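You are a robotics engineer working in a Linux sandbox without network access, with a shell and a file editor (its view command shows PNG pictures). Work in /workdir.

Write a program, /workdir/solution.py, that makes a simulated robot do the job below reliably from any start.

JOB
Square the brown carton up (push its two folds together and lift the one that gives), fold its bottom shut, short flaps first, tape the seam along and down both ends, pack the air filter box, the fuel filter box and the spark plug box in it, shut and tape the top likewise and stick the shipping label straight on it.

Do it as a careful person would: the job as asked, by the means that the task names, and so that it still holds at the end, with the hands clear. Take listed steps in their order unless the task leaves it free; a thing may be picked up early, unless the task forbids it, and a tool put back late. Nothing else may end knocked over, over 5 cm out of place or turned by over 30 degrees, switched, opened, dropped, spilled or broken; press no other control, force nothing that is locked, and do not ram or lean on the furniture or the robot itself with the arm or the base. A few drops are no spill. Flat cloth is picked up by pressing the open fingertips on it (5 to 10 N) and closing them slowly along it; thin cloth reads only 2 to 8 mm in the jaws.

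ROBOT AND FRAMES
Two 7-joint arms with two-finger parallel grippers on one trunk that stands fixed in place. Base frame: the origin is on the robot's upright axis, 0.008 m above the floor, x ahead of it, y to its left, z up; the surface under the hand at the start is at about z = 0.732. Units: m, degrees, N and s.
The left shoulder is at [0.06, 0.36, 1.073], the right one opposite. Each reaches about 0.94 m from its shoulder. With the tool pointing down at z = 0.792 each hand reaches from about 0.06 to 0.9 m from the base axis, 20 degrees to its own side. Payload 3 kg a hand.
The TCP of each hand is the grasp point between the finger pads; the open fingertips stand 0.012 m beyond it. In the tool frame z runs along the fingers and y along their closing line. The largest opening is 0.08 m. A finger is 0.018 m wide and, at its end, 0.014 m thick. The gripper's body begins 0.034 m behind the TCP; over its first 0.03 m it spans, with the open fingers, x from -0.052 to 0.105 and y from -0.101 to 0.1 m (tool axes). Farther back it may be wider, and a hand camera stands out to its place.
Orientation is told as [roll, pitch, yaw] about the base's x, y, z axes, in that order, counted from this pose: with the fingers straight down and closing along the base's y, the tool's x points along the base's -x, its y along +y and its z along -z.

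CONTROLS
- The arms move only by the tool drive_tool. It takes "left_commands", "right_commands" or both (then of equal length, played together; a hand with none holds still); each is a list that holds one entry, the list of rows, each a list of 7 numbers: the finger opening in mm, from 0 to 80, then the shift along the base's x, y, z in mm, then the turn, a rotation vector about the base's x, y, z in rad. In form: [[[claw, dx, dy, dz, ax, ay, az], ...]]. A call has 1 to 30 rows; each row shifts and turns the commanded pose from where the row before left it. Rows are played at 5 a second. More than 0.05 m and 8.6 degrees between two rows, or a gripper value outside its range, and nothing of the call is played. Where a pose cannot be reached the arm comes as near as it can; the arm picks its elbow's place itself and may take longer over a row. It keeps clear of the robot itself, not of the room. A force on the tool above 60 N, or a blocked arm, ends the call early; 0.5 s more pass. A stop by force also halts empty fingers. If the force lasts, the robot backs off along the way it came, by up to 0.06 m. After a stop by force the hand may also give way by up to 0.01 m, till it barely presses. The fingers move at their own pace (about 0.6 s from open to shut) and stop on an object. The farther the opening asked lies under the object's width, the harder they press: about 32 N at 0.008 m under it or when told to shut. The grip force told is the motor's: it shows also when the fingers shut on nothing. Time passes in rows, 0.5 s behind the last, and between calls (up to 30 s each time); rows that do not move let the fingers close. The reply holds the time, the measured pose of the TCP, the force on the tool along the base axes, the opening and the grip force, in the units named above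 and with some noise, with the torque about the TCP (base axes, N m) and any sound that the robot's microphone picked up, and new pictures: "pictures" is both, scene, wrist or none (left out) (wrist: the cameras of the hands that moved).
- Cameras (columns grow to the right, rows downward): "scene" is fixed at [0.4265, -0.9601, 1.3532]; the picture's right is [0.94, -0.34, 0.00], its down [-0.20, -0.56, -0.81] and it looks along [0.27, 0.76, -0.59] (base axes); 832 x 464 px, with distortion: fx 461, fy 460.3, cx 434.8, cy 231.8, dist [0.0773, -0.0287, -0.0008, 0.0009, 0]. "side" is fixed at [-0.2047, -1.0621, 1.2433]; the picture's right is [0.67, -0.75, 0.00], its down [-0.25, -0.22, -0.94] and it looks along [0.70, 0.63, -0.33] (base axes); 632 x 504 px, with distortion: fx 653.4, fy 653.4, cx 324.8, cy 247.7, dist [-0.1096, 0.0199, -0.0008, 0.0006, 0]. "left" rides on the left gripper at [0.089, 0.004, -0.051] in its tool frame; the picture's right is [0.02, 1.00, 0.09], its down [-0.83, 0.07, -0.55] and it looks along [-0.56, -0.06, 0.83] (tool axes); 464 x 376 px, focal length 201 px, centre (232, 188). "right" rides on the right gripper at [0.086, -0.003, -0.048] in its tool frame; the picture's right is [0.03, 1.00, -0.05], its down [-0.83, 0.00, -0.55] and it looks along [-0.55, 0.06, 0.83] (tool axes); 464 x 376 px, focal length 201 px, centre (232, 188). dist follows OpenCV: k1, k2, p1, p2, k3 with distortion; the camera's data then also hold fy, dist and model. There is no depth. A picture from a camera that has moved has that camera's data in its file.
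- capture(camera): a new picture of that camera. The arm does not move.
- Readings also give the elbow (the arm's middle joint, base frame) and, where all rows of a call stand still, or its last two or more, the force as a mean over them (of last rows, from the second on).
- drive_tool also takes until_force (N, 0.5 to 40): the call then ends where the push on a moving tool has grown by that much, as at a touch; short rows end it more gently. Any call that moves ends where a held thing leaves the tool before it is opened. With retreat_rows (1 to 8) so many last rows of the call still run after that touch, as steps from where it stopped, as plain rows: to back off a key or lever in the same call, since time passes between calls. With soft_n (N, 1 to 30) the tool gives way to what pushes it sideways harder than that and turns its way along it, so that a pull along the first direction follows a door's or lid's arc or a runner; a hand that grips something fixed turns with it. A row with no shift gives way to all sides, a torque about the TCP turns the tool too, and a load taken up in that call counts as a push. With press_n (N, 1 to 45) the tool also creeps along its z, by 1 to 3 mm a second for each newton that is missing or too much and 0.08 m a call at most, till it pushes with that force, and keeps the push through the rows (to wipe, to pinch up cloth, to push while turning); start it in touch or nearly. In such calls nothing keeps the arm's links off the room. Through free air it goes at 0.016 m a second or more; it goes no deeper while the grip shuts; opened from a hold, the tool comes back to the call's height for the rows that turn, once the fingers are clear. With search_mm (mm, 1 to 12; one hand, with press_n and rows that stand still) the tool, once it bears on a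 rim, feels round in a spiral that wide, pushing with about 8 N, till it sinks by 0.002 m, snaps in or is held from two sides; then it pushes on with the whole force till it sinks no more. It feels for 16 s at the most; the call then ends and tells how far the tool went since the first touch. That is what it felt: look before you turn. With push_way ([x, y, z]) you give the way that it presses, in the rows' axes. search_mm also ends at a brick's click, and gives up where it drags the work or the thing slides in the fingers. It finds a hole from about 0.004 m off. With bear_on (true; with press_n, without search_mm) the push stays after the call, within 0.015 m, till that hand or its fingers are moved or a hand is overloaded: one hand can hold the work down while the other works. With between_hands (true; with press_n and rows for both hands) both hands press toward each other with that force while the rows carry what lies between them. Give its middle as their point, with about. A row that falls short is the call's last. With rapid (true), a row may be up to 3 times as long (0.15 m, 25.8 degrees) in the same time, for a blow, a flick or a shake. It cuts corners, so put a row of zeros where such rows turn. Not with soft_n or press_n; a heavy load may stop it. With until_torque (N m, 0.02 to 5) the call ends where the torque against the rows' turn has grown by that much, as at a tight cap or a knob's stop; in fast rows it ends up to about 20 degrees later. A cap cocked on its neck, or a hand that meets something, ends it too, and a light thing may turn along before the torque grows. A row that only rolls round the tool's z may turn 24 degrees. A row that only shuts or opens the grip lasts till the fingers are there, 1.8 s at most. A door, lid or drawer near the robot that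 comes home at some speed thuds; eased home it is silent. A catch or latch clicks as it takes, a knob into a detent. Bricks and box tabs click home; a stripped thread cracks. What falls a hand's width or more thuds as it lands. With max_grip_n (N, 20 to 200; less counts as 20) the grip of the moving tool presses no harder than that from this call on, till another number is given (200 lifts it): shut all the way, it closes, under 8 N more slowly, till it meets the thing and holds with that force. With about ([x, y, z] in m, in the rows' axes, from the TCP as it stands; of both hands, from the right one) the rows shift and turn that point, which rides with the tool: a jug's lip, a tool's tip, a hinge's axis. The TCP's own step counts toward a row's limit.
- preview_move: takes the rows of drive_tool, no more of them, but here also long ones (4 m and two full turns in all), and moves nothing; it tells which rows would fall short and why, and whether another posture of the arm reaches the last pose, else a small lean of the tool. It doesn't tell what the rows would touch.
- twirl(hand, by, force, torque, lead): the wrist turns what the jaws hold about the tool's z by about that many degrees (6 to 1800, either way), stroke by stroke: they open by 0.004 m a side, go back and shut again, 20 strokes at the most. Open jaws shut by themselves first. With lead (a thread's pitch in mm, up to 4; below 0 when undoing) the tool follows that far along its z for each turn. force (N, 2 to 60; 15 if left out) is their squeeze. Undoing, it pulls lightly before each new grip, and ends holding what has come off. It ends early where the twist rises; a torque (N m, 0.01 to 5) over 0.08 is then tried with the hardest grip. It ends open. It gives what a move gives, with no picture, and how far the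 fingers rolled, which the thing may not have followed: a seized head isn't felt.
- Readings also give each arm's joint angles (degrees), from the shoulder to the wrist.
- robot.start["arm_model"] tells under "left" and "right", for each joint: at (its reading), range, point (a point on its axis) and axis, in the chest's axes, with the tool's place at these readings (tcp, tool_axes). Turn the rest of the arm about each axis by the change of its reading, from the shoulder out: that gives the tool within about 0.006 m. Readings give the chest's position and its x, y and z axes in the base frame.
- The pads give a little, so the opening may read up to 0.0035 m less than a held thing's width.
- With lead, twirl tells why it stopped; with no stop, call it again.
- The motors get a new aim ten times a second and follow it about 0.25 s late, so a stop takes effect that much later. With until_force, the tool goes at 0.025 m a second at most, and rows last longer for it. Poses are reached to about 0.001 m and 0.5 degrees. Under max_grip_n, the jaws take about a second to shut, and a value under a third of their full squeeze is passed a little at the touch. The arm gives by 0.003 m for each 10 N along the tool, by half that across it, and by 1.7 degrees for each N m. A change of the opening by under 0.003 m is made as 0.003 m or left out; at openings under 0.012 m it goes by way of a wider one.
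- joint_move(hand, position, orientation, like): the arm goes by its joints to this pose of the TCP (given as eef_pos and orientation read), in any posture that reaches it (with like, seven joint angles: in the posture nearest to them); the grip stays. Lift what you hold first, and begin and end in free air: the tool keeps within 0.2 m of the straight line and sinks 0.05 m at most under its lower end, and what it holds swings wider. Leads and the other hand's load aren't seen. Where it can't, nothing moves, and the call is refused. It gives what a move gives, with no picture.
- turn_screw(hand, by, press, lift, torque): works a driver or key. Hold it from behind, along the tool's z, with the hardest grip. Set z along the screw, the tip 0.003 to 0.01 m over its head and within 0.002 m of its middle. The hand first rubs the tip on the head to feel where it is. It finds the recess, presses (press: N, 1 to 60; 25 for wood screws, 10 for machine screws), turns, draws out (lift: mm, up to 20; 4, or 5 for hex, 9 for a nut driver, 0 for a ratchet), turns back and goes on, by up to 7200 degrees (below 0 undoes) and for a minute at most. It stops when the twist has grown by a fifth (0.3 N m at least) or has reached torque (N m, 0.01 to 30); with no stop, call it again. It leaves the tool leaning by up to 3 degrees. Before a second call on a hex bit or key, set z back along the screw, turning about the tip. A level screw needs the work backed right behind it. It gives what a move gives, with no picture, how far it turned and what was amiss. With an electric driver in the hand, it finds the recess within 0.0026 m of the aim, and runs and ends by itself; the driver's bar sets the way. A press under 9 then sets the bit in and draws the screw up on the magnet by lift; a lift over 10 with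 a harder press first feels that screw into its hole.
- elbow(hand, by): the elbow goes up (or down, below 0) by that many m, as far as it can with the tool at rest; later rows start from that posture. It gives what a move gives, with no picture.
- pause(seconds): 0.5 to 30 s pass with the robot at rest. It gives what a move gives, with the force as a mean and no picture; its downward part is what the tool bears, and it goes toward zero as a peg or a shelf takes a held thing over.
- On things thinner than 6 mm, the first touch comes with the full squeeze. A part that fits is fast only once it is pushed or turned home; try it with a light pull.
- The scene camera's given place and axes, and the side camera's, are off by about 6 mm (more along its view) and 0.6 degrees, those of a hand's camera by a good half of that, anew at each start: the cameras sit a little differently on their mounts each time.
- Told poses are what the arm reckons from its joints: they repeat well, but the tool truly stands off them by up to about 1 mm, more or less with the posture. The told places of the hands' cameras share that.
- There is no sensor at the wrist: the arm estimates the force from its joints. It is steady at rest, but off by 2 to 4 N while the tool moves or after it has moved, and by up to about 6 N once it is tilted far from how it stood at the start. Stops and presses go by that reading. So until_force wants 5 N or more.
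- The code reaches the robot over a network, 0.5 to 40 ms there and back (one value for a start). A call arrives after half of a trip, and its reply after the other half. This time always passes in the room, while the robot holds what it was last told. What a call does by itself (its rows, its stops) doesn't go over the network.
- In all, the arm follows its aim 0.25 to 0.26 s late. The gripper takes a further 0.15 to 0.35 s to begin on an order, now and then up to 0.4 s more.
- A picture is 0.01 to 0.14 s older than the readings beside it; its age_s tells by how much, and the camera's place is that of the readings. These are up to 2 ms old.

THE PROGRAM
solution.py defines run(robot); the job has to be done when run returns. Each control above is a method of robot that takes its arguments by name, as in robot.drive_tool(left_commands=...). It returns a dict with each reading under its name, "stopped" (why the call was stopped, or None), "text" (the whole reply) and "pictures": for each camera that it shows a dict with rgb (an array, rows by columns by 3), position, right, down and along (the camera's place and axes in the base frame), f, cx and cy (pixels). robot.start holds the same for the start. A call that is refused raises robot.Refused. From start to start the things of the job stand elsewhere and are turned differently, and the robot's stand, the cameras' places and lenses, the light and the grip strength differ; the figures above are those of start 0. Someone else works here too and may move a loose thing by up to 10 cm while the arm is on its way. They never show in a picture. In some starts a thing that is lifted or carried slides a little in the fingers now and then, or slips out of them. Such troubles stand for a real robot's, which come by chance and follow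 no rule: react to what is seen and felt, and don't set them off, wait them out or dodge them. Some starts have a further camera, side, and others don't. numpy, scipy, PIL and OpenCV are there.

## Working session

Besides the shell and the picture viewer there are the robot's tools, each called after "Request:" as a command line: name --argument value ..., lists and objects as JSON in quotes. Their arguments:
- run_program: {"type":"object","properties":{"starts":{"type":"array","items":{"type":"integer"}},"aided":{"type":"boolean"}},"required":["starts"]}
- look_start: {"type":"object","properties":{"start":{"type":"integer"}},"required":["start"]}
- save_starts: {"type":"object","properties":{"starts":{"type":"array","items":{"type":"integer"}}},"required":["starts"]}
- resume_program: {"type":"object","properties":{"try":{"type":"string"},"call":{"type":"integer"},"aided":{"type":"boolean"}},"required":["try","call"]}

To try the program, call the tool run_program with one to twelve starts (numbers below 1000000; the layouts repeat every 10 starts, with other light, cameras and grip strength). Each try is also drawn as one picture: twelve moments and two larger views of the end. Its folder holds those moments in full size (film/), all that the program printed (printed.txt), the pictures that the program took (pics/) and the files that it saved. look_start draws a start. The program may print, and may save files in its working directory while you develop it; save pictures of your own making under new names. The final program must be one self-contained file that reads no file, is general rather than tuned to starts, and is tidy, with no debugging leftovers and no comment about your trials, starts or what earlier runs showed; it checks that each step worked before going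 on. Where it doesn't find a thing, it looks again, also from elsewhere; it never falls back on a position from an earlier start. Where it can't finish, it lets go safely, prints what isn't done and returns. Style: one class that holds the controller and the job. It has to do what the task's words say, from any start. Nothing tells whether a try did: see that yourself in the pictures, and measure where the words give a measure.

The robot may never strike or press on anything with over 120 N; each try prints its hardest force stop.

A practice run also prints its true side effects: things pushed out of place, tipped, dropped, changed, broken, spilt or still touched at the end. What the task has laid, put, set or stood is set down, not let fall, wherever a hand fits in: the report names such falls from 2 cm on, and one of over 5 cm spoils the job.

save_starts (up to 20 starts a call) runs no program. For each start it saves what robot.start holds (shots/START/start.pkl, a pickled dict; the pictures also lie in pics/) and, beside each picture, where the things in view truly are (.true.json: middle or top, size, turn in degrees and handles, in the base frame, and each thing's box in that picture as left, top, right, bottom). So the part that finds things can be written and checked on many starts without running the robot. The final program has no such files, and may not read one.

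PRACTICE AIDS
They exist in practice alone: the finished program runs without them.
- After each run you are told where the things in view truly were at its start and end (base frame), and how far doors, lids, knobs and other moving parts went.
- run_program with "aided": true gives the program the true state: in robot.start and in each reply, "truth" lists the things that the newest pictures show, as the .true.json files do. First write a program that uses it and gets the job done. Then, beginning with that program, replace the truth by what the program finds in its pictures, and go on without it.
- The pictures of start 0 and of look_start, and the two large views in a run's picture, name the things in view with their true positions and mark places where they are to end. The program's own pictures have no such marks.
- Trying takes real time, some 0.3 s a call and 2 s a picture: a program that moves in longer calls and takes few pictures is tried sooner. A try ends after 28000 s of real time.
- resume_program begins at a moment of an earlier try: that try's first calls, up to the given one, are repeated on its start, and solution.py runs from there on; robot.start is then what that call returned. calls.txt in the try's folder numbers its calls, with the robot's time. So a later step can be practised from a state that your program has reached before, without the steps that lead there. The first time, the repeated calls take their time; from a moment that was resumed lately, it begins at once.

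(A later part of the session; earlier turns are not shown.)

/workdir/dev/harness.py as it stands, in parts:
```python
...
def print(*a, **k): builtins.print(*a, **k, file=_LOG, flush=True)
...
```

```bash
cd /workdir && cat src/e_seeing.py; cat dev/harness.py; cat dev/g3.py
```

```text
    # ------------------------------------------------------------ seeing

    def picture(self, hand):
        picture = self.call('capture', camera=hand)['pictures'][hand]
        return self.developed(dict(picture, hand=hand, told=camera_pose(picture), tool=self.pose(hand),
                                   gap=self.gap(hand), other=self.joints(OTHER[hand])))

    def developed(self, view):
        """The view with what is known of its camera's place and colours applied."""
        hand = view['hand']
        gain, offset = self.balance.get(hand, (1, 0))
        view = dict(view, camera=corrected(view['told'], self.camera_error[hand]), smooth=view['rgb'].astype(np.float32),
                    tones=(tones(view['rgb']) * gain + offset).astype(np.float32))
        return dict(view, free=unhidden(view, arm_spheres(OTHER[hand], view['other'][None])[0]))

    def view_from(self, hand, eye, target, body=None):
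        """A view of a target from as near to a place as the arm gets, with the hand on the given side of its camera."""
        home = unit((SHOULDER[hand] - eye) * LEVEL)
        if body is None:
            body = home if unit(target - eye)[2] < -0.9 else (target - eye) * LEVEL
        poses = []
        for place in eye + np.arange(0, 0.4, 0.02)[:, None] * home:
            camera = aim(target - place, np.cross(body, target - place)) @ turn(X, -11)
            poses.append(opened(within((place, camera), inverse(self.mount[hand])), 80))
        joints, strain = easiest(hand, poses)
        tight = np.array([max(0.02 - clearance(spheres, self.obstacles()), 0) for spheres in arm_spheres(hand, joints)])
        self.travel(hand, [poses[np.argmin(strain + (tight / 0.01) ** 2 + 0.15 * np.arange(len(poses)))]])
        return self.picture(hand)

    def balance_colours(self, views):
        """Scales each camera's tones so that the table and the card read the same in both."""
        places = GRID[(np.abs(GRID[..., 0] - 0.77) < 0.17) & (np.abs(GRID[..., 1] + 0.27) < 0.55)][::5] + self.table * Z
        for hand in HANDS:
            values = np.vstack([sample(tones(view['rgb']), pixels)[sample(view['free'], pixels) > 0.99]
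                                for view in views if view['hand'] == hand for pixels in [project(view, places)]])
            table = np.median(values[values[:, 0] < np.percentile(values[:, 0], 45)], axis=0)
            warm = values[values[:, 0] > table[0] + 0.5]
            card = np.median(warm[warm[:, 0] >= np.percentile(warm[:, 0], 25)], axis=0) if len(warm) > 50 else table + 0.95 * X
            gain = np.array([0.95 / (card[0] - table[0])] * 2 + [1])
            middle = np.r_[(table + card)[:2] / 2, table[2]]
            self.balance[hand] = gain, [0.14, 0.06, 0] - gain * middle
        return [self.developed(view) for view in views]

    def find_table_edges(self, views):
        """The front, left and right edges, each as (inward normal, offset)."""
        chart = footprints(views, 'table', [self.table])
        chart[footprints(views, 'card', [self.table]) > 0] = 0

        def edge(yaw, cells):
            normal = turn(Z, yaw) @ X
            depth = np.round(GRID[cells] @ normal / CELL).astype(int)
            behind = np.cumsum(np.bincount(depth - depth.min(), chart[cells])[::-1])[::-1]
            return behind.max(), yaw, normal, (depth.min() + behind.argmax()) * CELL

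        middle = (GRID[..., 0] < 0.85) & (np.abs(GRID[..., 1] + 0.25) < 0.45)
        _, yaw, normal, offset = max((edge(yaw, middle) for yaw in np.arange(-30, 30.1, 0.5)), key=lambda e: e[0])
        strip = np.abs(GRID @ normal - offset - 0.17) < 0.15
        self.table_edges = [(normal, offset), edge(yaw - 90, strip & (GRID[..., 1] > -0.2))[2:],
                            edge(yaw + 90, strip & (GRID[..., 1] < -0.2))[2:]]

    def inset(self, points):
        """How far inside the table's edges the points lie."""
        return np.min([points @ normal - offset for normal, offset in self.table_edges], axis=0)

    def model(self, name, form):
        """The colour of a thing, the parts of it that have that colour, and the room that it takes.

        The form of a box is its scale and how far it is dented, that of the carton the angle of its walls and its upper flaps.
        A thing's stance is 0 while it lies flat, 1 on its edge and 2 on its end.
        """
        if name == 'feeder':
            return 'white', [WAITING_LABEL], [WAITING_LABEL, FEEDER_BODY]
        if name == 'label':
            return 'white', [LABEL_SHEET], [HANGING_LABEL]
        if name == 'board':
            return 'pale', [BOARD_FACE], [BOARD_FACE]
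        if name == 'gun' and self.stances[name]:
            return 'tape', *[[within(GUN_ON_EDGE, part) for part in parts] for parts in ([GUN_HANDLE, *GUN_TAPE], GUN_BODY)]
        if name == 'gun':
            return 'red', GUN_RED_PARTS, GUN_BODY
        if name in GOODS:
            box = block((GOODS[name] * form[0] - form[1] * Y)[[[0, 1, 2], [0, 2, 1], [1, 2, 0]][self.stances[name]]])
            return name, [box], [box]
        panels = standing_carton(self.middle, form[0], form[1:]) if self.middle else lying_carton(form[0])
        return 'card', panels, panels

    def note(self, name, frame, form=None):
        self.frames[name] = frame
        self.forms[name] = np.array(self.forms[name] if form is None else form, float)
        self.boxes[name] = [within(frame, box) for box in self.model(name, self.forms[name])[2]]

    def search(self, name, views):
        """The rough x, y and yaw of a thing anywhere on the table, and how clearly it shows."""
        on_table = (self.inset(GRID) > -0.02) & (GRID @ self.table_edges[0][0] - self.table_edges[0][1] < 0.7)
        colour, parts, _ = self.model(name, self.forms[name])

        def chart(colour, *heights):
            return footprints(views, colour, self.table + np.array(heights))

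        if name == 'feeder':
            white, dark = chart('white', FEEDER[2]), chart('dark', FEEDER[2])
            rim = [block((0.1, 0.016, 0), LABEL_OVERHANG, y) for y in (-0.05, 0.05)]
            return best_place(lambda yaw: on_table * (mean_under(white, stencil(parts, yaw))
                                                      + mean_under(dark, stencil(rim, yaw))) / 2, np.arange(-90, 90, 6))
        if name == 'board':
            pale, table = chart('pale', 0), chart('table', 0)
            foot, before = ([block((0.02, 0.42, 0), x)] for x in (0.01, -0.01))
            beside = [block((0.02, 0.03, 0), 0.01, y) for y in (-0.23, 0.23)]
            return best_place(lambda yaw: on_table * (2 * mean_under(pale, stencil(foot, yaw)) + sum(
                mean_under(table, stencil(zone, yaw)) for zone in (before, beside))) / 4, np.arange(-45, 46, 2))
        points = np.vstack([corners(box) for box in parts])
        if name == 'gun':
            shows, yaws = chart(colour, 0.048), np.arange(-180, 180, 5)
            if self.stances[name]:
                parts = [block((0.126, 0.028, 0), 0.005), block((0.16, 0.048, 0), 0.16)]
        else:
            if name == 'carton' and self.middle:
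                points = points[points[:, 2] < self.middle + LID]
                points[:, :2] = np.clip(points[:, :2], [-END_WALL, -SIDE_WALL], [END_WALL, SIDE_WALL])
            shows, yaws = chart(colour, 0.003, points[:, 2].max()), np.arange(-180, 0, 4 if name == 'carton' else 7.5)
            parts = [block(np.ptp(points, axis=0), *(points.min(0) + points.max(0))[:2] / 2)]
        return best_place(lambda yaw: on_table * stands_out(shows, parts, yaw), yaws)

    def in_carton(self, place):
        return self.middle == LID and (np.abs((place[:2] - self.frames['carton'][0][:2]) @ self.frames['carton'][1][:2, :2]) < [END_WALL, SIDE_WALL]).all()

    def resting(self, name, place):
        """The frame of a thing that lies at an x, y and yaw: on the table, on the lid, in the carton or on a box in it."""
        level = self.table
        if name == 'label' and self.in_carton(place):
            level += 2 * LID
        elif name in GOODS and self.in_carton(place):
            under = [box for other in list(GOODS)[:list(GOODS).index(name)] for box in self.boxes[other]
                     if clearance(np.r_[place[:2], box[0][2], 0], [box]) < 0]
            level = max([level + 2 * CARD] + [middle[2] + half[2] for middle, _, half in under])
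        return level_frame(*place, level)

    def shape(self, name, values):
        frame = self.resting(name, values[:3])
        return [within(frame, box) for box in self.model(name, values[3:3 + len(self.forms[name])])[1]]

    def fit(self, name, views, place):
        """The share of a thing's outline that the views show near a place, its stance, and the place and form that fit."""
        form = self.forms[name]
        freedom = [5, 20, 20, 20, 20] if name not in GOODS else [0.002, 0.001] if name in self.homes else [0.05, 0.0001]
        spread = [0.02, 0.02, 10, *freedom[:len(form)]]
        values, share, _ = fit_outline(views, lambda values: self.shape(name, values), self.model(name, form)[0], [*place, *form], spread)
        return share * (name not in GOODS or abs(values[3] - 1) < 0.18), self.stances[name], values

    def locate(self, name, views):
        """Fits a thing to the views: as it lay last, or else as it shows best. Returns whether it was found."""
        last, stance = self.frames.get(name), self.stances[name]
        fits = [self.fit(name, views, place_of(last)) if last else (0, stance, None)]
        for self.stances[name] in STANCES.get(name, [0]) if fits[0][0] < 0.8 else ():
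            place, score = self.search(name, views)
            if last and name in ('carton', 'label', *GOODS):
                place[2] = wrap(place[2], place_of(last)[2], 180)
            if score > 0.2:
                fits.append(self.fit(name, views, place))
        share, found, values = max(fits, key=lambda fit: fit[0] + 0.05 * (fit is fits[0]) + 0.05 * (fit[1] == stance))
        self.stances[name] = found if share > 0.5 else stance
        if share > 0.5:
            self.note(name, self.resting(name, values[:3]), values[3:])
        return share > 0.5

    def check_grip(self, hand, views):
        """Sees how a thing truly lies between the fingers, where it can slide and swing."""
        name, grip = self.held[hand]
        colour, parts = ('tape', GUN_TAPE) if name == 'gun' else self.model(name, self.forms[name])[:2]

        def slipped(values):
            return grip[0] + [values[0], 0, values[1]], turn(Y, values[2]) @ grip[1], grip[2]

        def shape(values):
            return [within(within(self.pose(hand), inverse(slipped(values))), part) for part in parts]

        spread = [0.015, 0.002 if name == 'gun' else 0.008, 10]
        values, share, _ = max((fit_outline(views, shape, colour, [0, 0, swing], spread, (24, 14, 7, 4, 3)) for swing in (0, -15, 15)),
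                               key=lambda fit: fit[1] - abs(fit[0][2]) / 100)
        if share < 0.3:
            raise RuntimeError(f'the {name} does not show in the hand')
        self.held[hand] = name, slipped(values)

    def overview(self, shift=0.0):
        """Views of the whole table from above."""
        eyes = [(hand, np.array([0.7 - abs(shift), y + shift, 1.16]))
                for hand, y in (('right', -0.66), ('left', 0.0), ('left', 0.3), ('right', -0.33))]
        return [self.view_from(hand, eye, eye + 0.2 * X - Z) for hand, eye in eyes]

    def flanking_views(self, name):
        """A view of a thing's last place from either side."""
        middle = np.mean([box[0] for box in self.boxes[name]], axis=0)
        return [self.view_from(hand, middle + [-0.12, 0.22 * SIDE[hand], 0.25], middle) for hand in HANDS]

    def find(self, name, views=None):
        """Looks for a thing in the given views, then round its last place, then over the whole table."""
        if not (views and self.locate(name, views)
                or name in self.frames and self.locate(name, self.flanking_views(name))
                or any(self.locate(name, self.overview(shift)) for shift in (0.06, -0.1))):
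            raise RuntimeError(f'the {name} is not to be found')

    def find_all(self, views):
        self.find_table_edges(views)
        for name in THINGS:
            self.find(name, views)

    def confirm_carton(self):
        """Checks from where the hands stand that the carton has not been moved while they were on their way."""
        share, _, values = self.fit('carton', [self.picture(hand) for hand in HANDS], place_of(self.frames['carton']))
        if share < 0.3 or apart(self.resting('carton', values[:3]), self.frames['carton']) > 0.015:
            self.find('carton')
            raise RuntimeError('the carton is not where it was')

    def calibrate_cameras(self):
        """Finds how the cameras truly sit on the hands, from views of the flat carton."""
        frame, views = self.frames['carton'], []
        for hand in HANDS:
            end = frame[0] + frame[1] @ X * (WIDTH / 2 - 0.1 * SIDE[hand])
            for eye, body in (((-0.03, 0, 0.34), (-1, 0.3, 0)), ((-0.08, 0.04, 0.2), (1, 0, 0)), ((-0.02, 0.15, 0.15), (0, -1, 0))):
                mirror = np.array([1, SIDE[hand], 1])
                views.append(self.view_from(hand, end + eye * mirror, end, body * mirror))

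        def camera(view, values):
            return corrected(view['told'], values[4:].reshape(2, 6)[HANDS.index(view['hand'])])

        self.find('carton', views[3:4])
        values, share, _ = fit_outline(views, lambda values: self.shape('carton', values), 'card',
                                       [*place_of(self.frames['carton']), FLAT_ANGLE, *np.zeros(12)],
                                       [0.02, 0.02, 5, 0.5] + ([0.005] * 3 + [0.007] * 3) * 2, (28, 16, 9, 5, 3, 3), camera)
        if share < 0.6:
            raise RuntimeError('the views of the carton do not agree')
        self.camera_error = dict(zip(HANDS, values[4:].reshape(2, 6)))
        self.note('carton', level_frame(*values[:3], self.table), values[3:4])


# ================= development harness
import pickle, os, time, builtins, traceback
np.set_printoptions(precision=4, suppress=True, linewidth=170)
_LOG = open('log.txt', 'w')
def print(*a, **k): builtins.print(*a, **k, file=_LOG, flush=True)
TRUE_NAMES = {'gun': 'red tape gun', 'label': 'shipping label', 'feeder': 'shipping label', 'board': 'leaflet'}
def true_carton(T):
    t = {k[13:]: v for k, v in T.items() if k.startswith('brown')}
    th = [t[k]['now'] if k != 'back wall' else 180 - t[k]['now'] for k in ('left wall', 'right wall', 'back wall') if k in t]
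    th = th[0] if th else 90.
    s, h, e = 0.075 * cos(th), 0.075 * sin(th), 0.0017
    mid = dict(front=np.array([-s, 0, -h - e]), back=np.array([s, 0, h + e]), right=np.array([0.11 + e, 0, 0]), left=np.array([-0.11 - e, 0, 0]))
    A, B = [], []
    for k, v in t.items():
        w = k.split()
        if k == '': A.append(mid['front']); B.append(v['centre'])
        elif w[-1] == 'wall': A += [mid[w[0]], mid[w[0]] - 0.05 * Y]; B += [v['centre'], np.array(v['centre']) + 0.05 * np.array(v['axis'])]
        elif w[-1] == 'flap': A.append(mid[w[0]] + Y * (1 if w[1] == 'top' else -1) * (0.0505 if w[0] in ('front', 'back') else 0.047)); B.append(v['pivot'])
    if len(A) < 4: return None
    A, B = np.array(A), np.array(B)
    R = Rotation.align_vectors(B - B.mean(0), A - A.mean(0))[0].as_matrix(); C = B.mean(0) - R @ A.mean(0)
    return C, R, th, {k: v for k, v in t.items() if 'flap' in k}, C + R @ mid['front']
class Dev(CartonPacker):
    n = 0; truth = {}; verbose = False; stale = True
    def call(self, control, **a):
        self.n += 1
        try: r = super().call(control, **a)
        except RuntimeError as e: self.n -= 1; print(f'   [{self.n}] {str(e)[:170]}'); raise
        if control == 'capture':
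            self.truth = {**({} if self.stale else self.truth), **{t['name']: t for t in r.get('truth') or ()}}; self.stale = False
            return r
        ex = [l[:150] for l in r['text'].split('\n') if not l.startswith(('t:', 'left_', 'right_', 'chest', 'stops so far', 'stopped', 'heard: rip', 'right joints allow', 'left joints allow'))]
        f = max(np.linalg.norm(self.force(h)) for h in HANDS)
        if ex or f > 35 or r['stopped'] and 'until_force' not in a: print(f'   [{self.n}] {control} F{f:.0f}', (r['stopped'] or '')[:110], ex)
        if self.verbose: self.tell()
        return r
    def tell(self, tag=''):
        F = self.frames['carton']
        print(f'   [{self.n}]', tag, *[f"{h[0].upper()} {(within(inverse(F), self.pose(h))[0] * 1000).round(1)} F{(self.force(h) @ F[1]).round(1)} g{self.gap(h) * 1000:.0f}" for h in HANDS])
    def picture(self, hand):
        v = super().picture(hand); v['n'] = self.n
        pickle.dump({k: x for k, x in v.items() if k not in ('smooth', 'tones', 'free')}, open(f'v{self.n}.pkl', 'wb'))
        return v
    def peek(self, tag='', cam='scene'):
        self.stale = True; p = self.call('capture', camera=cam)['pictures'][cam]; pickle.dump(p, open(f'p{self.n}.pkl', 'wb'))
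        print(f'   [{self.n}] peek', tag, self.versus('carton')); self.stale = True
    def versus(self, name):
        if name not in self.frames: return ''
        F = self.frames[name]
        if name == 'carton':
            t = true_carton(self.truth)
            if not t: return ''
            C, R, th, flaps, front = t; out = f'true th {th:.1f} at {((C if self.middle else front) - F[0]) @ F[1] * 1000 // 0.1 / 10} yaw {wrap(heading(R[:, 0]) - place_of(F)[2], 0, 180):.1f}'
            if self.middle:
                up = [v for v in flaps.values() if v['pivot'][2] > C[2]]
                out += f' tilt {np.degrees(np.arccos(min(abs(R[2, 1]), 1))):.1f} flaps ' + str([next((round(v['now']) for v in up if (np.array(v['pivot']) - C) @ F[1] @ d > 0.05), None) for d in (-Y, X, Y, -X)])
            return out
        t = self.truth.get(TRUE_NAMES.get(name, name))
        if not t: return ''
        p = np.array(t['handles'][0] if name == 'gun' else t['centre'])
        return f"true at {(p - F[0]) @ F[1] * 1000 // 0.1 / 10} yaw {wrap(t['yaw'] + 90 * (name in ('label', 'feeder', 'board')) - place_of(F)[2], 0, 180):.1f}" + (f" scale {max(t['size']) / GOODS[name][0]:.3f} tilt {t.get('tilt')}" if name in GOODS else '')
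    def locate(self, name, views, *a, **k):
        FITS.clear(); ok = super().locate(name, views, *a, **k); self.stale = True
        print(f"  [{self.n}] {name[:6]} v{[v['n'] for v in views]} {FITS}", *((np.round(place_of(self.frames[name]), 3), np.round(self.forms[name], 2 if name in GOODS else 1), self.versus(name)) if ok else ['NOT FOUND']))
        return ok
    def run(self, first=0, last=99):
        for i, (name, *step) in list(enumerate(self.steps()))[first:last + 1]:
            pickle.dump({k: v for k, v in self.__dict__.items() if k != 'robot'}, open(f'step{i}.pkl', 'wb'))
            print(f"STEP {i} {name} (call {self.n}, t {self.reading['t']:.0f}, cpu {time.process_time():.0f})")
            try: self.attempt(*step, **({'tries': TRIES} if TRIES else {}))
            except Exception: print(*traceback.format_exc().splitlines()[-1 if 'RuntimeError' in traceback.format_exc()[-300:] else -9:], sep='\n'); return
        pickle.dump({k: v for k, v in self.__dict__.items() if k != 'robot'}, open(f'step{i + 1}.pkl', 'wb'))
        print(f"END (call {self.n}, t {self.reading['t']:.0f}, cpu {time.process_time():.0f})")
FITS = []; _fit = fit_outline
def fit_outline(*a, **k):
    r = _fit(*a, **k); FITS.append(round(float(r[1]), 2)); return r
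class Tape:
    """Records the replies; with AT, first plays those of the earlier run up to that call."""
    def __init__(self, robot):
        self.robot, self.start, self.Refused, self.out, self.old = robot, robot.start, robot.Refused, open('replies.pkl', 'wb'), []
    def load(self, n):
        f = open(f'/workdir/runs/{RESUME}/replies.pkl', 'rb')
        while True:
            try: e = pickle.load(f)
            except EOFError: break
            if n < e[0] <= AT: self.old.append(e)
    def __getattr__(self, control):
        def call(**a):
            if self.old:
                _, c, r = self.old.pop(0); assert c == control, (self.job.n, c, control)
            else:
                try: r = getattr(self.robot, control)(**a)
                except self.Refused as e: r = str(e)
            pickle.dump((self.job.n, control, r), self.out); self.out.flush()
            if isinstance(r, str): raise self.Refused(r)
            return r
        return call
def run(robot):
    robot = Tape(robot)
    if RESUME:
        j = Dev.__new__(Dev); j.__dict__.update(pickle.load(open(f'/workdir/runs/{RESUME}/step{FIRST}.pkl', 'rb'))); j.robot = robot; j.verbose = False; j.patch()
    else: j = Dev(robot)
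    robot.job = j
    if AT: robot.load(j.n)
    j.run(FIRST, LAST)
_cg = Dev.check_grip
def check_grip(self, hand, views):
    FITS.clear(); a = self.held[hand][1]
    try: _cg(self, hand, views)
    finally: b = self.held[hand][1]; print(f"  [{self.n}] grip v{[v['n'] for v in views]} {FITS}", ((b[0] - a[0]) * 1000).round(1), np.degrees(rotvec(b[1] @ a[1].T))[1].round(1))
Dev.check_grip = check_grip
def goods(self):
    self.stale = True; self.call('capture', camera='scene'); self.call('capture', camera='left'); self.call('capture', camera='right'); F = self.frames['carton']
    print('   goods', self.versus('carton'), *[f"\n     {n[:3]} {((np.array(t['centre']) - F[0]) @ F[1] * 1000).round()} yaw {wrap(t['yaw'] - place_of(F)[2], 0, 90):.0f} tilt {t.get('tilt')}" for n in GOODS for t in [self.truth.get(n)] if t])
Dev.goods = goods
def patch(self):
    self.__dict__.setdefault('stances', dict.fromkeys(self.forms, 0)); self.__dict__.setdefault('flaws', [])
    if 'feeder' not in self.forms:
        for d in (self.frames, self.boxes): d['feeder'] = d.pop('label')
        self.forms['feeder'] = []; self.stances['feeder'] = 0
Dev.patch = patch
def confirm_carton(self):
    V = [self.picture(hand) for hand in HANDS]; share, _, values = self.fit('carton', V, place_of(self.frames['carton']))
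    print(f"  [{self.n}] confirm {share:.2f} {apart(self.resting('carton', values[:3]), self.frames['carton']) * 1000:.0f}")
Dev.confirm_carton = confirm_carton
def let_go(self, hand, opening):
    n = self.held[hand][0]
    if n in GOODS: print(f"  [{self.n}] release {n[:3]} {GOODS[n][1] * self.forms[n][0] * 1000:.1f} gap {self.gap(hand) * 1000:.1f} F {self.reading[hand + '_grasp_force']:.0f}")
    CartonPacker.let_go(self, hand, opening)
Dev.let_go = let_go
def patch(self): pass
Dev.patch = patch
def drag(self, name, goal, *a):
    print(f"  [{self.n}] drag {name[:3]} to", np.round(place_of(goal), 3)); return CartonPacker.drag(self, name, goal, *a)
Dev.drag = drag
import numpy as np
def run(robot):
    out = open('log.txt', 'w'); h = 'left'; W = 51
    def rows(R, **k): return robot.drive_tool(**{h + '_commands': [[[float(x) for x in (list(r) + [0] * 7)[:7]] for r in R]]}, **k)
    g = lambda r: r[h + '_finger_gap'] * 1000
    F = lambda r: r[h + '_grasp_force']
    def S(r): return f"{W - g(r):.1f}/{F(r):.1f}" + '!' * bool(r['stopped']) + 'CRACK' * ('crack' in r['text'])
    def P(*a, **k): print(*a, **k, file=out, flush=True)
    def box(): return [(t['centre'], t.get('tilt')) for t in robot.capture(camera=h)['truth'] if t['name'] == 'air filter box']
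    for d in (-1, 0, 1, 1, 1, 2, 2, 2, 2, 2, 2, 2, 2, 2, 2, 2, 2, 2.5, 2.5, 2.5, 2.5):
        a = rows([[W + 5]] * 2, max_grip_n=200); g0 = g(a); T = g0 - round(g0 - (W - d))
        r = rows([[T, 0, 0, 0, 0.019, -0.006], [T + 1.3, 0, 0, 0, -0.019, 0.006]] + [[T + 1.3]] * 3)
        P(f'T{W - T:.1f} ' + S(r), f"t{r['t'] - a['t']:.1f}", end='')
        if F(r) > 1:
            q = rows([[T + 1.3, 0, 0, 5]] * 2 + [[T + 1.3, 10], [T + 1.3, -10]] * 3); P(' up', S(q), *box(), end='')
            rows([[T + 1.3, 0, 0, -5]] * 2)
        P()
    rows([[70]] * 2)
    raise SystemExit('test only')
```

```bash
cd /workdir && cat dev/g4.py; cat runs/095*/log.txt; ls runs | tail -32 | tr '\n' ' '; cat dev/ed.py
```

```text
import numpy as np
def run(robot):
    out = open('log.txt', 'w')
    T = {t['name']: t for t in robot.start['truth']}
    def P(*a, **k): print(*a, **k, file=out, flush=True)
    for name in ('air filter box', 'fuel filter box'):
        if name not in T: continue
        p = np.array(T[name]['centre']) + [0, 0, 0.015]; W = sorted(T[name]['size'])[1] * 1000; yaw = (T[name]['yaw'] + 110) % 180 - 110
        h = 'left' if p[1] > -0.14 else 'right'; ax = np.array([-np.sin(np.radians(yaw)), np.cos(np.radians(yaw))])
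        g = lambda r: r[h + '_finger_gap'] * 1000
        def S(r): return f"{W - g(r):.1f}/{r[h + '_grasp_force']:.0f}" + '!' * bool(r['stopped']) + 'CRACK' * ('crack' in r['text'])
        def rows(R, **k): return robot.drive_tool(**{h + '_commands': [[[float(x) for x in (list(r) + [0] * 7)[:7]] for r in R]]}, **k)
        try: robot.joint_move(hand=h, position=[p[0] - 0.03, p[1], p[2] + 0.18], orientation=[0, 0, yaw])
        except robot.Refused: continue
        rows([[80, 10, 0, -30]] * 3 + [[W + 20, 0, 0, -30]] * 3, until_force=10)
        P('\n', name, W, h, end=': ')
        first, last = W - 2.7, W - 4.1
        for k in range(8):
            a = rows([[W + 5]] * 2, max_grip_n=200)
            R = [[N, 0, 0, 0, *(0.02 * (-1) ** i * ax)] for i, N in enumerate(np.linspace(first, last, 8))]
            r = rows(R); q = rows([[last]] * 6, max_grip_n=20); first, last = min(first, g(q) - 0.7), min(last, g(q) - 1.2)
            P(S(r) + '>' + S(q), f"t{r['t'] - a['t']:.1f}", end=' | ')
            if r['stopped'] or q['stopped']: break
        rows([[W + 20]]); rows([[W + 20, -5, 0, 30]] * 6); robot.joint_move(hand=h, position=[0.5, 0.4 * (1 if h == 'left' else -1), 1.0], orientation=[0, 0, 0])
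    raise SystemExit('test only')
T-0.8 -2.0/0.1 t1.5
T0.2 -1.0/0.1 t1.5
T1.2 -0.3/1.5 t1.5 up -0.3/1.6 ([0.629, -0.119, 0.759], 3)
T0.9 -0.3/0.2 t1.5
T0.6 -0.3/0.4 t1.5
T1.6 0.3/1.0 t1.5
T2.2 0.3/1.9 t1.5 up 0.3/2.3 ([0.63, -0.115, 0.751], 0)
T2.2 0.3/2.7 t1.6 up 0.3/3.4 ([0.63, -0.116, 0.761], 0)
T1.6 0.0/1.1 t1.5 up 0.0/1.6 ([0.63, -0.116, 0.76], 0)
T2.2 0.3/2.5 t1.5 up 0.3/2.0 ([0.631, -0.116, 0.761], 0)
T2.2 0.3/3.1 t1.5 up 0.3/2.7 ([0.63, -0.115, 0.76], 0)
T1.6 0.0/1.4 t1.5 up 0.0/1.4 ([0.63, -0.116, 0.761], 0)
T2.2 0.3/2.2 t1.6 up 0.3/2.3 ([0.63, -0.115, 0.76], 0)
T2.2 0.3/3.0 t1.5 up 0.3/3.2 ([0.631, -0.115, 0.76], 0)
T1.6 0.0/0.8 t1.5
T2.2 0.3/2.1 t1.5 up 0.3/2.4 ([0.631, -0.115, 0.761], 0)
T2.2 0.3/3.1 t1.5 up 0.3/2.5 ([0.631, -0.115, 0.76], 0)
T2.6 0.3/3.0 t1.5 up 0.3/3.6 ([0.631, -0.115, 0.761], 0)
T2.6 0.3/3.5 t1.6 up 0.3/3.8 ([0.631, -0.114, 0.761], 0)
T2.6 0.7/3.0 t1.5 up 0.7/3.0 ([0.631, -0.114, 0.761], 0)
T2.6 0.3/3.7 t1.5 up 0.3/3.2 ([0.631, -0.113, 0.76], 0)
078_start23 079_start20 079_start40 080_start20 080_start40 081_start23 082_start20 082_start31 082_start40 083_start20 083_start27 083_start28 083_start29 084_start20 084_start24 084_start27 084_start31 084_start32 085_start20 085_start40 086_start24 087_start20 088_start20 089_start20 090_start20 091_start20 092_start20 093_start20 093_start40 094_start20 094_start27 095_start20 import glob
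def sub(a,b,n=1):
    fs=[f for f in sorted(glob.glob('/workdir/src/*.py')) if a in open(f).read()]
    assert len(fs)==1,(fs,a); s=open(fs[0]).read(); assert n==0 or s.count(a)==1,(s.count(a),a); open(fs[0],'w').write(s.replace(a,b))
def redef(name,text):
    """replace a function or method by new text ('' deletes it)"""
    import re
    for f in sorted(glob.glob('/workdir/src/*.py')):
        L=open(f).read().split('\n')
        for i,l in enumerate(L):
            m=re.match(r'( *)def '+name+r'\(',l)
            if m and len(m[1])<=4:
                k=i+1
                while k<len(L) and (not L[k].strip() or len(L[k])-len(L[k].lstrip())>len(m[1])): k+=1
                if text:
                    while not L[k-1].strip(): k-=1
                open(f,'w').write('\n'.join(L[:i]+(text.strip('\n').split('\n') if text else [])+L[k:])); return
    raise KeyError(name)
```

```bash
cd /workdir && cat > dev/g5.py <<'EOF'
import numpy as np
def run(robot):
    out = open('log.txt', 'w'); rng = np.random.default_rng(1)
    T = {t['name']: t for t in robot.start['truth']}
    def P(*a, **k): print(*a, **k, file=out, flush=True)
    for name in ('air filter box', 'fuel filter box', 'spark plug box'):
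        if name not in T: continue
        size = sorted(T[name]['size']); p = np.array(T[name]['centre']) + [0, 0, size[0] / 2 - 0.004]; W = size[1] * 1000; yaw = (T[name]['yaw'] + 110) % 180 - 110
        h = 'left' if p[1] > -0.14 else 'right'; ax = np.array([-np.sin(np.radians(yaw)), np.cos(np.radians(yaw))])
        p[:2] += 0.014 * np.array([ax[1], -ax[0]])
        g = lambda r: r[h + '_finger_gap'] * 1000
        F = lambda r: r[h + '_grasp_force']
        def S(r): return f"{W - g(r):.1f}/{F(r):.1f}" + '!' * bool(r['stopped']) + 'CRACK' * ('crack' in r['text'])
        def rows(R, **k): return robot.drive_tool(**{h + '_commands': [[[float(x) for x in (list(r) + [0] * 7)[:7]] for r in R]]}, **k)
        try: robot.joint_move(hand=h, position=[p[0] - 0.03, p[1], p[2] + 0.18], orientation=[0, 0, yaw])
        except robot.Refused: continue
        full = F(rows([[0]] * 3, max_grip_n=200)); rows([[80]] * 2)
        if rows([[80, 10, 0, -30]] * 3 + [[W + 20, 0, 0, -30]] * 3, until_force=10)['stopped']: P('blocked'); break
        P(name[:3], round(W, 1), h, 'full', full)
        for k in range(4):
            t = W + rng.uniform(-0.5, 0.5)
            for _ in range(8):
                g0 = g(rows([[W + 5]] * 2, max_grip_n=200)); t = g0 - np.ceil(g0 - t + 0.3)
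                r = rows([[t, 0, 0, 0, *(0.02 * ax)], [t + 1.3, 0, 0, 0, *(-0.02 * ax)]] + [[t + 1.3]] * 3)
                if F(r) > 0.6: P(f' T{W - t:.1f}:' + S(r), end='')
                if F(r) > 2: break
            q = rows([[t + 1.3, 0, 0, 5]] * 2 + [[t + 1.3, 10], [t + 1.3, -10]] * 3)
            b = [x for x in robot.capture(camera=h)['truth'] if x['name'] == name]
            P(' up', S(q), *[(round((x['centre'][2] - T[name]['centre'][2]) * 1000), x.get('tilt')) for x in b])
            rows([[t + 1.3, 0, 0, -5]] * 2)
        rows([[W + 20]]); rows([[W + 20, -5, 0, 30]] * 6); robot.joint_move(hand=h, position=[0.5, 0.4 * (1 if h == 'left' else -1), 1.0], orientation=[0, 0, 0])
    raise SystemExit('test only')
EOF
cp dev/g5.py solution.py
```

```text
(no output)
```

Request:
run_program --starts '[27,40,31,29]' --aided true

```text
start 27: the program crashed; ended at 127 s after 87 calls; force stops 0; side effects: none; picture: runs/096_start27/film.png
truly, at the start (base frame, m): brown carton middle [0.726, -0.034, 0.739], turned -82.0 degrees; air filter box middle [0.591, 0.195, 0.759], turned 64.0 degrees; brown carton inside top [0.682, -0.041, 0.816], turned -82.0 degrees; fuel filter box middle [0.64, 0.332, 0.759], turned 108.0 degrees; spark plug box middle [0.894, 0.14, 0.752], turned 132.0 degrees; shipping label middle [0.85, 0.282, 0.812], turned -80.0 degrees; brown carton back bottom flap middle [0.659, -0.195, 0.748], turned to 0.0 degrees (shut 90.0, open 0.0); brown carton front bottom flap middle [0.638, -0.047, 0.739], turned to 0.0 degrees (shut 90.0, open 0.0); brown carton right bottom flap middle [0.668, -0.229, 0.742], turned to -0.0 degrees (shut 90.0, open 0.0); brown carton left bottom flap middle [0.637, -0.011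, 0.746], turned to 0.0 degrees (shut 90.0, open 0.0); brown carton back wall middle [0.747, -0.183, 0.748], turned to 178.0 degrees (shut 90.0, open 0.0); brown carton right wall middle [0.752, -0.217, 0.742], turned to 2.0 degrees (shut 90.0, open 0.0); brown carton left wall middle [0.721, 0.001, 0.746], turned to 2.0 degrees (shut 90.0, open 0.0); brown carton back top flap middle [0.835, -0.17, 0.748], turned to 0.0 degrees (shut 90.0, open 0.0); brown carton right top flap middle [0.836, -0.205, 0.742], turned to -0.0 degrees (shut 90.0, open 0.0); brown carton front top flap middle [0.814, -0.021, 0.739], turned to 0.0 degrees (shut 90.0, open 0.0)
truly, at the end (base frame, m): brown carton middle [0.726, -0.034, 0.739], turned -82.0 degrees; air filter box middle [0.592, 0.197, 0.759], turned 64.0 degrees; brown carton inside top [0.682, -0.041, 0.816], turned -82.0 degrees; fuel filter box middle [0.64, 0.333, 0.759], turned 108.0 degrees; spark plug box middle [0.894, 0.14, 0.752], turned 132.0 degrees; shipping label middle [0.85, 0.282, 0.812], turned -80.0 degrees; brown carton back bottom flap middle [0.659, -0.195, 0.748], turned to 0.0 degrees (shut 90.0, open 0.0); brown carton front bottom flap middle [0.638, -0.047, 0.739], turned to 0.0 degrees (shut 90.0, open 0.0); brown carton right bottom flap middle [0.668, -0.229, 0.742], turned to -0.0 degrees (shut 90.0, open 0.0); brown carton left bottom flap middle [0.637, -0.011, 0.746], turned to 0.0 degrees (shut 90.0, open 0.0); brown carton back wall middle [0.747, -0.183, 0.748], turned to 178.0 degrees (shut 90.0, open 0.0); brown carton right wall middle [0.752, -0.217, 0.742], turned to 2.0 degrees (shut 90.0, open 0.0); brown carton left wall middle [0.721, 0.001, 0.746], turned to 2.0 degrees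 (shut 90.0, open 0.0); brown carton back top flap middle [0.835, -0.17, 0.748], turned to 0.0 degrees (shut 90.0, open 0.0); brown carton right top flap middle [0.836, -0.205, 0.742], turned to -0.0 degrees (shut 90.0, open 0.0); brown carton front top flap middle [0.814, -0.021, 0.739], turned to 0.0 degrees (shut 90.0, open 0.0)
truly, parts that move: brown carton back bottom flap turns from 90 (shut) to 0 (open) degrees: 0 at the start, 0 to 0 on the way, 0 at the end; brown carton front bottom flap turns from 90 (shut) to 0 (open) degrees: 0 at the start, 0 to 0 on the way, 0 at the end; brown carton right bottom flap turns from 90 (shut) to 0 (open) degrees: -0 at the start, -0 to -0 on the way, -0 at the end; brown carton left bottom flap turns from 90 (shut) to 0 (open) degrees: 0 at the start, 0 to 0 on the way, 0 at the end; brown carton back wall turns from 90 (shut) to 0 (open) degrees: 178 at the start, 178 to 178 on the way, 178 at the end; brown carton right wall turns from 90 (shut) to 0 (open) degrees: 2 at the start, 2 to 2 on the way, 2 at the end; brown carton left wall turns from 90 (shut) to 0 (open) degrees: 2 at the start, 2 to 2 on the way, 2 at the end; brown carton back top flap turns from 90 (shut) to 0 (open) degrees: 0 at the start, 0 to 0 on the way, 0 at the end
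test only

start 40: the program crashed; ended at 124 s after 72 calls; force stops 0; side effects: none; picture: runs/096_start40/film.png
truly, at the start (base frame, m): brown carton middle [0.66, -0.335, 0.734], turned -97.0 degrees; air filter box middle [0.63, -0.12, 0.751], turned -107.0 degrees; brown carton inside top [0.615, -0.33, 0.81], turned -97.0 degrees; fuel filter box middle [0.738, -0.162, 0.751], turned 170.0 degrees; spark plug box middle [0.693, 0.0, 0.745], turned 77.0 degrees; shipping label middle [0.796, -0.023, 0.807], turned -119.0 degrees; brown carton back bottom flap middle [0.553, -0.473, 0.743], turned to 0.0 degrees (shut 90.0, open 0.0); brown carton front bottom flap middle [0.571, -0.324, 0.734], turned to 0.0 degrees (shut 90.0, open 0.0); brown carton left bottom flap middle [0.58, -0.29, 0.74], turned to 0.0 degrees (shut 90.0, open 0.0); brown carton right bottom flap middle [0.552, -0.508, 0.736], turned to -0.0 degrees (shut 90.0, open 0.0); brown carton back wall middle [0.641, -0.484, 0.743], turned to 178.0 degrees (shut 90.0, open 0.0); brown carton left wall middle [0.664, -0.301, 0.74], turned to 2.0 degrees (shut 90.0, open 0.0); brown carton right wall middle [0.636, -0.519, 0.736], turned to 2.0 degrees (shut 90.0, open 0.0); label feeder middle [0.819, -0.035, 0.769], turned -119.0 degrees; brown carton left top flap middle [0.748, -0.311, 0.74], turned to 0.0 degrees (shut 90.0, open 0.0); brown carton back top flap middle [0.729, -0.495, 0.743], turned to 0.0 degrees (shut 90.0, open 0.0)
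truly, at the end (base frame, m): brown carton middle [0.66, -0.335, 0.734], turned -97.0 degrees; air filter box middle [0.63, -0.12, 0.751], turned -107.0 degrees; brown carton inside top [0.615, -0.33, 0.81], turned -97.0 degrees; fuel filter box middle [0.737, -0.161, 0.751], turned 171.0 degrees; spark plug box middle [0.693, 0.0, 0.745], turned 77.0 degrees; shipping label middle [0.798, -0.022, 0.807], turned -118.0 degrees; label feeder middle [0.821, -0.034, 0.769], turned -118.0 degrees; brown carton back bottom flap middle [0.553, -0.473, 0.743], turned to 0.0 degrees (shut 90.0, open 0.0); brown carton front bottom flap middle [0.571, -0.324, 0.734], turned to 0.0 degrees (shut 90.0, open 0.0); brown carton right bottom flap middle [0.552, -0.508, 0.736], turned to -0.0 degrees (shut 90.0, open 0.0); brown carton left bottom flap middle [0.58, -0.29, 0.74], turned to 0.0 degrees (shut 90.0, open 0.0); brown carton left wall middle [0.664, -0.301, 0.74], turned to 2.0 degrees (shut 90.0, open 0.0); brown carton back wall middle [0.641, -0.484, 0.743], turned to 178.0 degrees (shut 90.0, open 0.0); brown carton left top flap middle [0.748, -0.311, 0.74], turned to 0.0 degrees (shut 90.0, open 0.0); brown carton right wall middle [0.636, -0.519, 0.736], turned to 2.0 degrees (shut 90.0, open 0.0); brown carton front top flap middle [0.748, -0.347, 0.734], turned to 0.0 degrees (shut 90.0, open 0.0)
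truly, parts that move: brown carton back bottom flap turns from 90 (shut) to 0 (open) degrees: 0 at the start, 0 to 0 on the way, 0 at the end; brown carton front bottom flap turns from 90 (shut) to 0 (open) degrees: 0 at the start, 0 to 0 on the way, 0 at the end; brown carton left bottom flap turns from 90 (shut) to 0 (open) degrees: 0 at the start, 0 to 0 on the way, 0 at the end; brown carton right bottom flap turns from 90 (shut) to 0 (open) degrees: -0 at the start, -0 to -0 on the way, -0 at the end; brown carton back wall turns from 90 (shut) to 0 (open) degrees: 178 at the start, 178 to 178 on the way, 178 at the end; brown carton left wall turns from 90 (shut) to 0 (open) degrees: 2 at the start, 2 to 2 on the way, 2 at the end; brown carton right wall turns from 90 (shut) to 0 (open) degrees: 2 at the start, 2 to 2 on the way, 2 at the end; brown carton left top flap turns from 90 (shut) to 0 (open) degrees: 0 at the start, 0 to 0 on the way, 0 at the end
test only

start 31: the program crashed; ended at 191 s after 131 calls; force stops 0; side effects: none; picture: runs/096_start31/film.png
truly, at the start (base frame, m): air filter box middle [0.618, -0.2, 0.762], turned 130.0 degrees; brown carton inside top [0.712, -0.359, 0.822], turned -107.0 degrees; fuel filter box middle [0.798, -0.079, 0.762], turned -23.0 degrees; spark plug box middle [0.736, -0.163, 0.757], turned -96.0 degrees; shipping label middle [0.918, -0.122, 0.819], turned -97.0 degrees; brown carton back bottom flap middle [0.626, -0.489, 0.754], turned to 0.0 degrees (shut 90.0, open 0.0); brown carton right bottom flap middle [0.619, -0.524, 0.748], turned to -0.0 degrees (shut 90.0, open 0.0); brown carton front bottom flap middle [0.67, -0.346, 0.745], turned to 0.0 degrees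 (shut 90.0, open 0.0); brown carton left bottom flap middle [0.684, -0.314, 0.752], turned to 0.0 degrees (shut 90.0, open 0.0); brown carton back wall middle [0.71, -0.516, 0.754], turned to 178.0 degrees (shut 90.0, open 0.0); brown carton right wall middle [0.7, -0.55, 0.748], turned to 2.0 degrees (shut 90.0, open 0.0)
truly, at the end (base frame, m): air filter box middle [0.617, -0.2, 0.762], turned 130.0 degrees; brown carton inside top [0.712, -0.359, 0.822], turned -107.0 degrees; fuel filter box middle [0.798, -0.079, 0.762], turned -23.0 degrees; spark plug box middle [0.68, -0.146, 0.757], turned -93.0 degrees; shipping label middle [0.918, -0.122, 0.819], turned -97.0 degrees; brown carton back bottom flap middle [0.626, -0.489, 0.754], turned to 0.0 degrees (shut 90.0, open 0.0); brown carton right bottom flap middle [0.619, -0.524, 0.748], turned to -0.0 degrees (shut 90.0, open 0.0); brown carton front bottom flap middle [0.67, -0.346, 0.745], turned to 0.0 degrees (shut 90.0, open 0.0); brown carton left bottom flap middle [0.684, -0.314, 0.752], turned to 0.0 degrees (shut 90.0, open 0.0); brown carton back wall middle [0.71, -0.516, 0.754], turned to 178.0 degrees (shut 90.0, open 0.0); brown carton right wall middle [0.7, -0.55, 0.748], turned to 2.0 degrees (shut 90.0, open 0.0); brown carton left wall middle [0.766, -0.339, 0.752], turned to 2.0 degrees (shut 90.0, open 0.0); brown carton back top flap middle [0.795, -0.542, 0.754], turned to 0.0 degrees (shut 90.0, open 0.0); brown carton right top flap middle [0.781, -0.575, 0.748], turned to -0.0 degrees (shut 90.0, open 0.0); brown carton front top flap middle [0.84, -0.399, 0.745], turned to 0.0 degrees (shut 90.0, open 0.0); brown carton left top flap middle [0.847, -0.365, 0.752], turned to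 0.0 degrees (shut 90.0, open 0.0)
truly, parts that move: brown carton back bottom flap turns from 90 (shut) to 0 (open) degrees: 0 at the start, 0 to 0 on the way, 0 at the end; brown carton right bottom flap turns from 90 (shut) to 0 (open) degrees: -0 at the start, -0 to -0 on the way, -0 at the end; brown carton front bottom flap turns from 90 (shut) to 0 (open) degrees: 0 at the start, 0 to 0 on the way, 0 at the end; brown carton left bottom flap turns from 90 (shut) to 0 (open) degrees: 0 at the start, 0 to 0 on the way, 0 at the end; brown carton back wall turns from 90 (shut) to 0 (open) degrees: 178 at the start, 178 to 178 on the way, 178 at the end; brown carton right wall turns from 90 (shut) to 0 (open) degrees: 2 at the start, 2 to 2 on the way, 2 at the end; brown carton left wall turns from 90 (shut) to 0 (open) degrees: 2 at the start, 2 to 2 on the way, 2 at the end; brown carton left top flap turns from 90 (shut) to 0 (open) degrees: 0 at the start, 0 to 0 on the way, 0 at the end
test only

start 29: the program crashed; ended at 114 s after 77 calls; force stops 0; side effects: none; picture: runs/096_start29/film.png
truly, at the start (base frame, m): brown carton middle [0.72, -0.077, 0.74], turned -84.0 degrees; air filter box middle [0.787, 0.089, 0.76], turned 13.0 degrees; brown carton inside top [0.676, -0.082, 0.817], turned -84.0 degrees; fuel filter box middle [0.902, 0.119, 0.76], turned -57.0 degrees; spark plug box middle [0.595, 0.175, 0.753], turned 97.0 degrees; shipping label middle [0.841, 0.24, 0.813], turned -88.0 degrees; brown carton back bottom flap middle [0.647, -0.235, 0.749], turned to 0.0 degrees (shut 90.0, open 0.0); brown carton right bottom flap middle [0.655, -0.27, 0.743], turned to -0.0 degrees (shut 90.0, open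 0.0); brown carton back wall middle [0.736, -0.226, 0.749], turned to 178.0 degrees (shut 90.0, open 0.0); brown carton front bottom flap middle [0.632, -0.086, 0.74], turned to 0.0 degrees (shut 90.0, open 0.0); brown carton right wall middle [0.739, -0.261, 0.743], turned to 2.0 degrees (shut 90.0, open 0.0); brown carton left bottom flap middle [0.632, -0.051, 0.746], turned to 0.0 degrees (shut 90.0, open 0.0); brown carton left wall middle [0.717, -0.042, 0.746], turned to 2.0 degrees (shut 90.0, open 0.0); brown carton back top flap middle [0.824, -0.217, 0.749], turned to 0.0 degrees (shut 90.0, open 0.0); brown carton right top flap middle [0.824, -0.252, 0.743], turned to -0.0 degrees (shut 90.0, open 0.0); label feeder middle [0.867, 0.241, 0.776], turned -88.0 degrees
truly, at the end (base frame, m): brown carton middle [0.72, -0.077, 0.74], turned -84.0 degrees; air filter box middle [0.787, 0.09, 0.76], turned 13.0 degrees; brown carton inside top [0.676, -0.082, 0.817], turned -84.0 degrees; fuel filter box middle [0.902, 0.119, 0.76], turned -57.0 degrees; spark plug box middle [0.594, 0.176, 0.753], turned 97.0 degrees; shipping label middle [0.841, 0.24, 0.813], turned -88.0 degrees; brown carton back bottom flap middle [0.647, -0.235, 0.749], turned to 0.0 degrees (shut 90.0, open 0.0); brown carton right bottom flap middle [0.655, -0.27, 0.743], turned to -0.0 degrees (shut 90.0, open 0.0); brown carton back wall middle [0.736, -0.226, 0.749], turned to 178.0 degrees (shut 90.0, open 0.0); brown carton front bottom flap middle [0.632, -0.086, 0.74], turned to 0.0 degrees (shut 90.0, open 0.0); brown carton right wall middle [0.739, -0.261, 0.743], turned to 2.0 degrees (shut 90.0, open 0.0); brown carton left bottom flap middle [0.632, -0.051, 0.746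], turned to 0.0 degrees (shut 90.0, open 0.0); brown carton left wall middle [0.717, -0.042, 0.746], turned to 2.0 degrees (shut 90.0, open 0.0); brown carton back top flap middle [0.824, -0.217, 0.749], turned to 0.0 degrees (shut 90.0, open 0.0); brown carton right top flap middle [0.824, -0.252, 0.743], turned to -0.0 degrees (shut 90.0, open 0.0); red tape gun middle [0.786, -0.462, 0.767], turned 22.0 degrees
truly, parts that move: brown carton back bottom flap turns from 90 (shut) to 0 (open) degrees: 0 at the start, 0 to 0 on the way, 0 at the end; brown carton right bottom flap turns from 90 (shut) to 0 (open) degrees: -0 at the start, -0 to -0 on the way, -0 at the end; brown carton back wall turns from 90 (shut) to 0 (open) degrees: 178 at the start, 178 to 178 on the way, 178 at the end; brown carton front bottom flap turns from 90 (shut) to 0 (open) degrees: 0 at the start, 0 to 0 on the way, 0 at the end; brown carton right wall turns from 90 (shut) to 0 (open) degrees: 2 at the start, 2 to 2 on the way, 2 at the end; brown carton left bottom flap turns from 90 (shut) to 0 (open) degrees: 0 at the start, 0 to 0 on the way, 0 at the end; brown carton left wall turns from 90 (shut) to 0 (open) degrees: 2 at the start, 2 to 2 on the way, 2 at the end; brown carton back top flap turns from 90 (shut) to 0 (open) degrees: 0 at the start, 0 to 0 on the way, 0 at the end
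test only
```

```bash
cd /workdir && for d in runs/096*; do echo $d; cat $d/log.txt; done
```

```text
runs/096_start27
air 59.0 left full 38.2
 T2.0:0.7/1.4 T2.8:1.0/3.4 up 1.0/3.1 (10, 0)
 T2.2:0.7/2.0 T2.8:1.0/3.8 up 1.0/3.4 (10, 0)
 T2.2:0.7/1.5 T2.8:1.0/3.2 up 1.0/3.2 (10, 0)
 T2.2:0.7/1.2 T2.8:1.0/3.6 up 1.0/3.9 (10, 0)
fue 45.0 left full 38.8
 T1.2:0.2/0.9 T2.0:0.7/2.6 up 0.7/2.3 (9, 0)
 T1.7:0.2/1.9 T2.2:0.7/2.4 up 0.7/2.6 (10, 0)
 T1.7:0.4/1.4 T2.4:0.7/3.1 up 0.7/3.7 (9, 0)
 T1.8:0.5/2.2 up 0.5/1.4 (10, 0)
runs/096_start29
air 59.0 left full 28.3
 T2.0:0.0/3.7 up 0.0/3.2 (10, 0)
 T1.0:0.0/0.8 T2.0:0.3/3.0 up 0.3/3.3 (10, 0)
 T2.0:0.3/3.9 up 0.3/3.0 (9, 0)
 T2.0:0.0/2.9 up 0.0/3.5 (9, 0)
spa 30.0 left full 31.7
 T2.0:0.0/3.1 up 0.0/2.9 (10, 0)
 T2.0:0.0/3.6 up 0.0/3.3 (10, 0)
 T2.0:0.0/3.8 up 0.0/3.9 (10, 0)
 T2.0:0.0/3.5 up 0.0/3.7 (10, 0)
runs/096_start31
air 51.0 right full 17.3
 T2.0:0.2/2.0 T3.3:0.5/3.4 up 0.5/4.0 (10, 0)
 T1.7:0.0/1.0 T2.0:0.2/1.7 T3.3:0.5/4.0 up 0.5/3.7 (10, 0)
 T1.7:0.0/1.1 T2.0:0.0/2.3 up 0.0/1.9 (10, 0)
 T1.3:0.0/1.0 T2.0:0.0/1.5 T3.0:0.5/3.6 up 0.5/2.9 (11, 0)
spa 26.0 right full 16.6
 up 7.4/0.0 (0, 0)
 up 7.4/0.0 (0, 0)
 up 6.3/0.1 (0, 0)
 up 7.4/0.0 (0, 0)
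runs/096_start40
air 51.0 left full 46.3
 T1.0:-0.2/1.3 T1.8:0.2/3.8 up 0.2/3.3 (10, 0)
 T1.3:-0.1/2.3 up -0.1/3.3 (9, 0)
 T1.0:-0.4/2.5 up -0.4/2.5 (9, 0)
 T0.7:-0.4/0.9 T1.6:0.2/2.6 up 0.2/2.4 (10, 0)
fue 39.0 right full 49.5
 T1.0:-0.1/1.3 T1.8:0.2/2.8 up 0.2/3.6 (5, 1)
 T1.3:0.0/1.0 T2.0:0.4/4.4 up 0.4/4.6 (5, 1)
 T1.4:0.1/2.1 up 0.1/1.8 (5, 1)
 T1.8:0.2/3.8 up 0.2/4.0 (5, 1)
blocked
```

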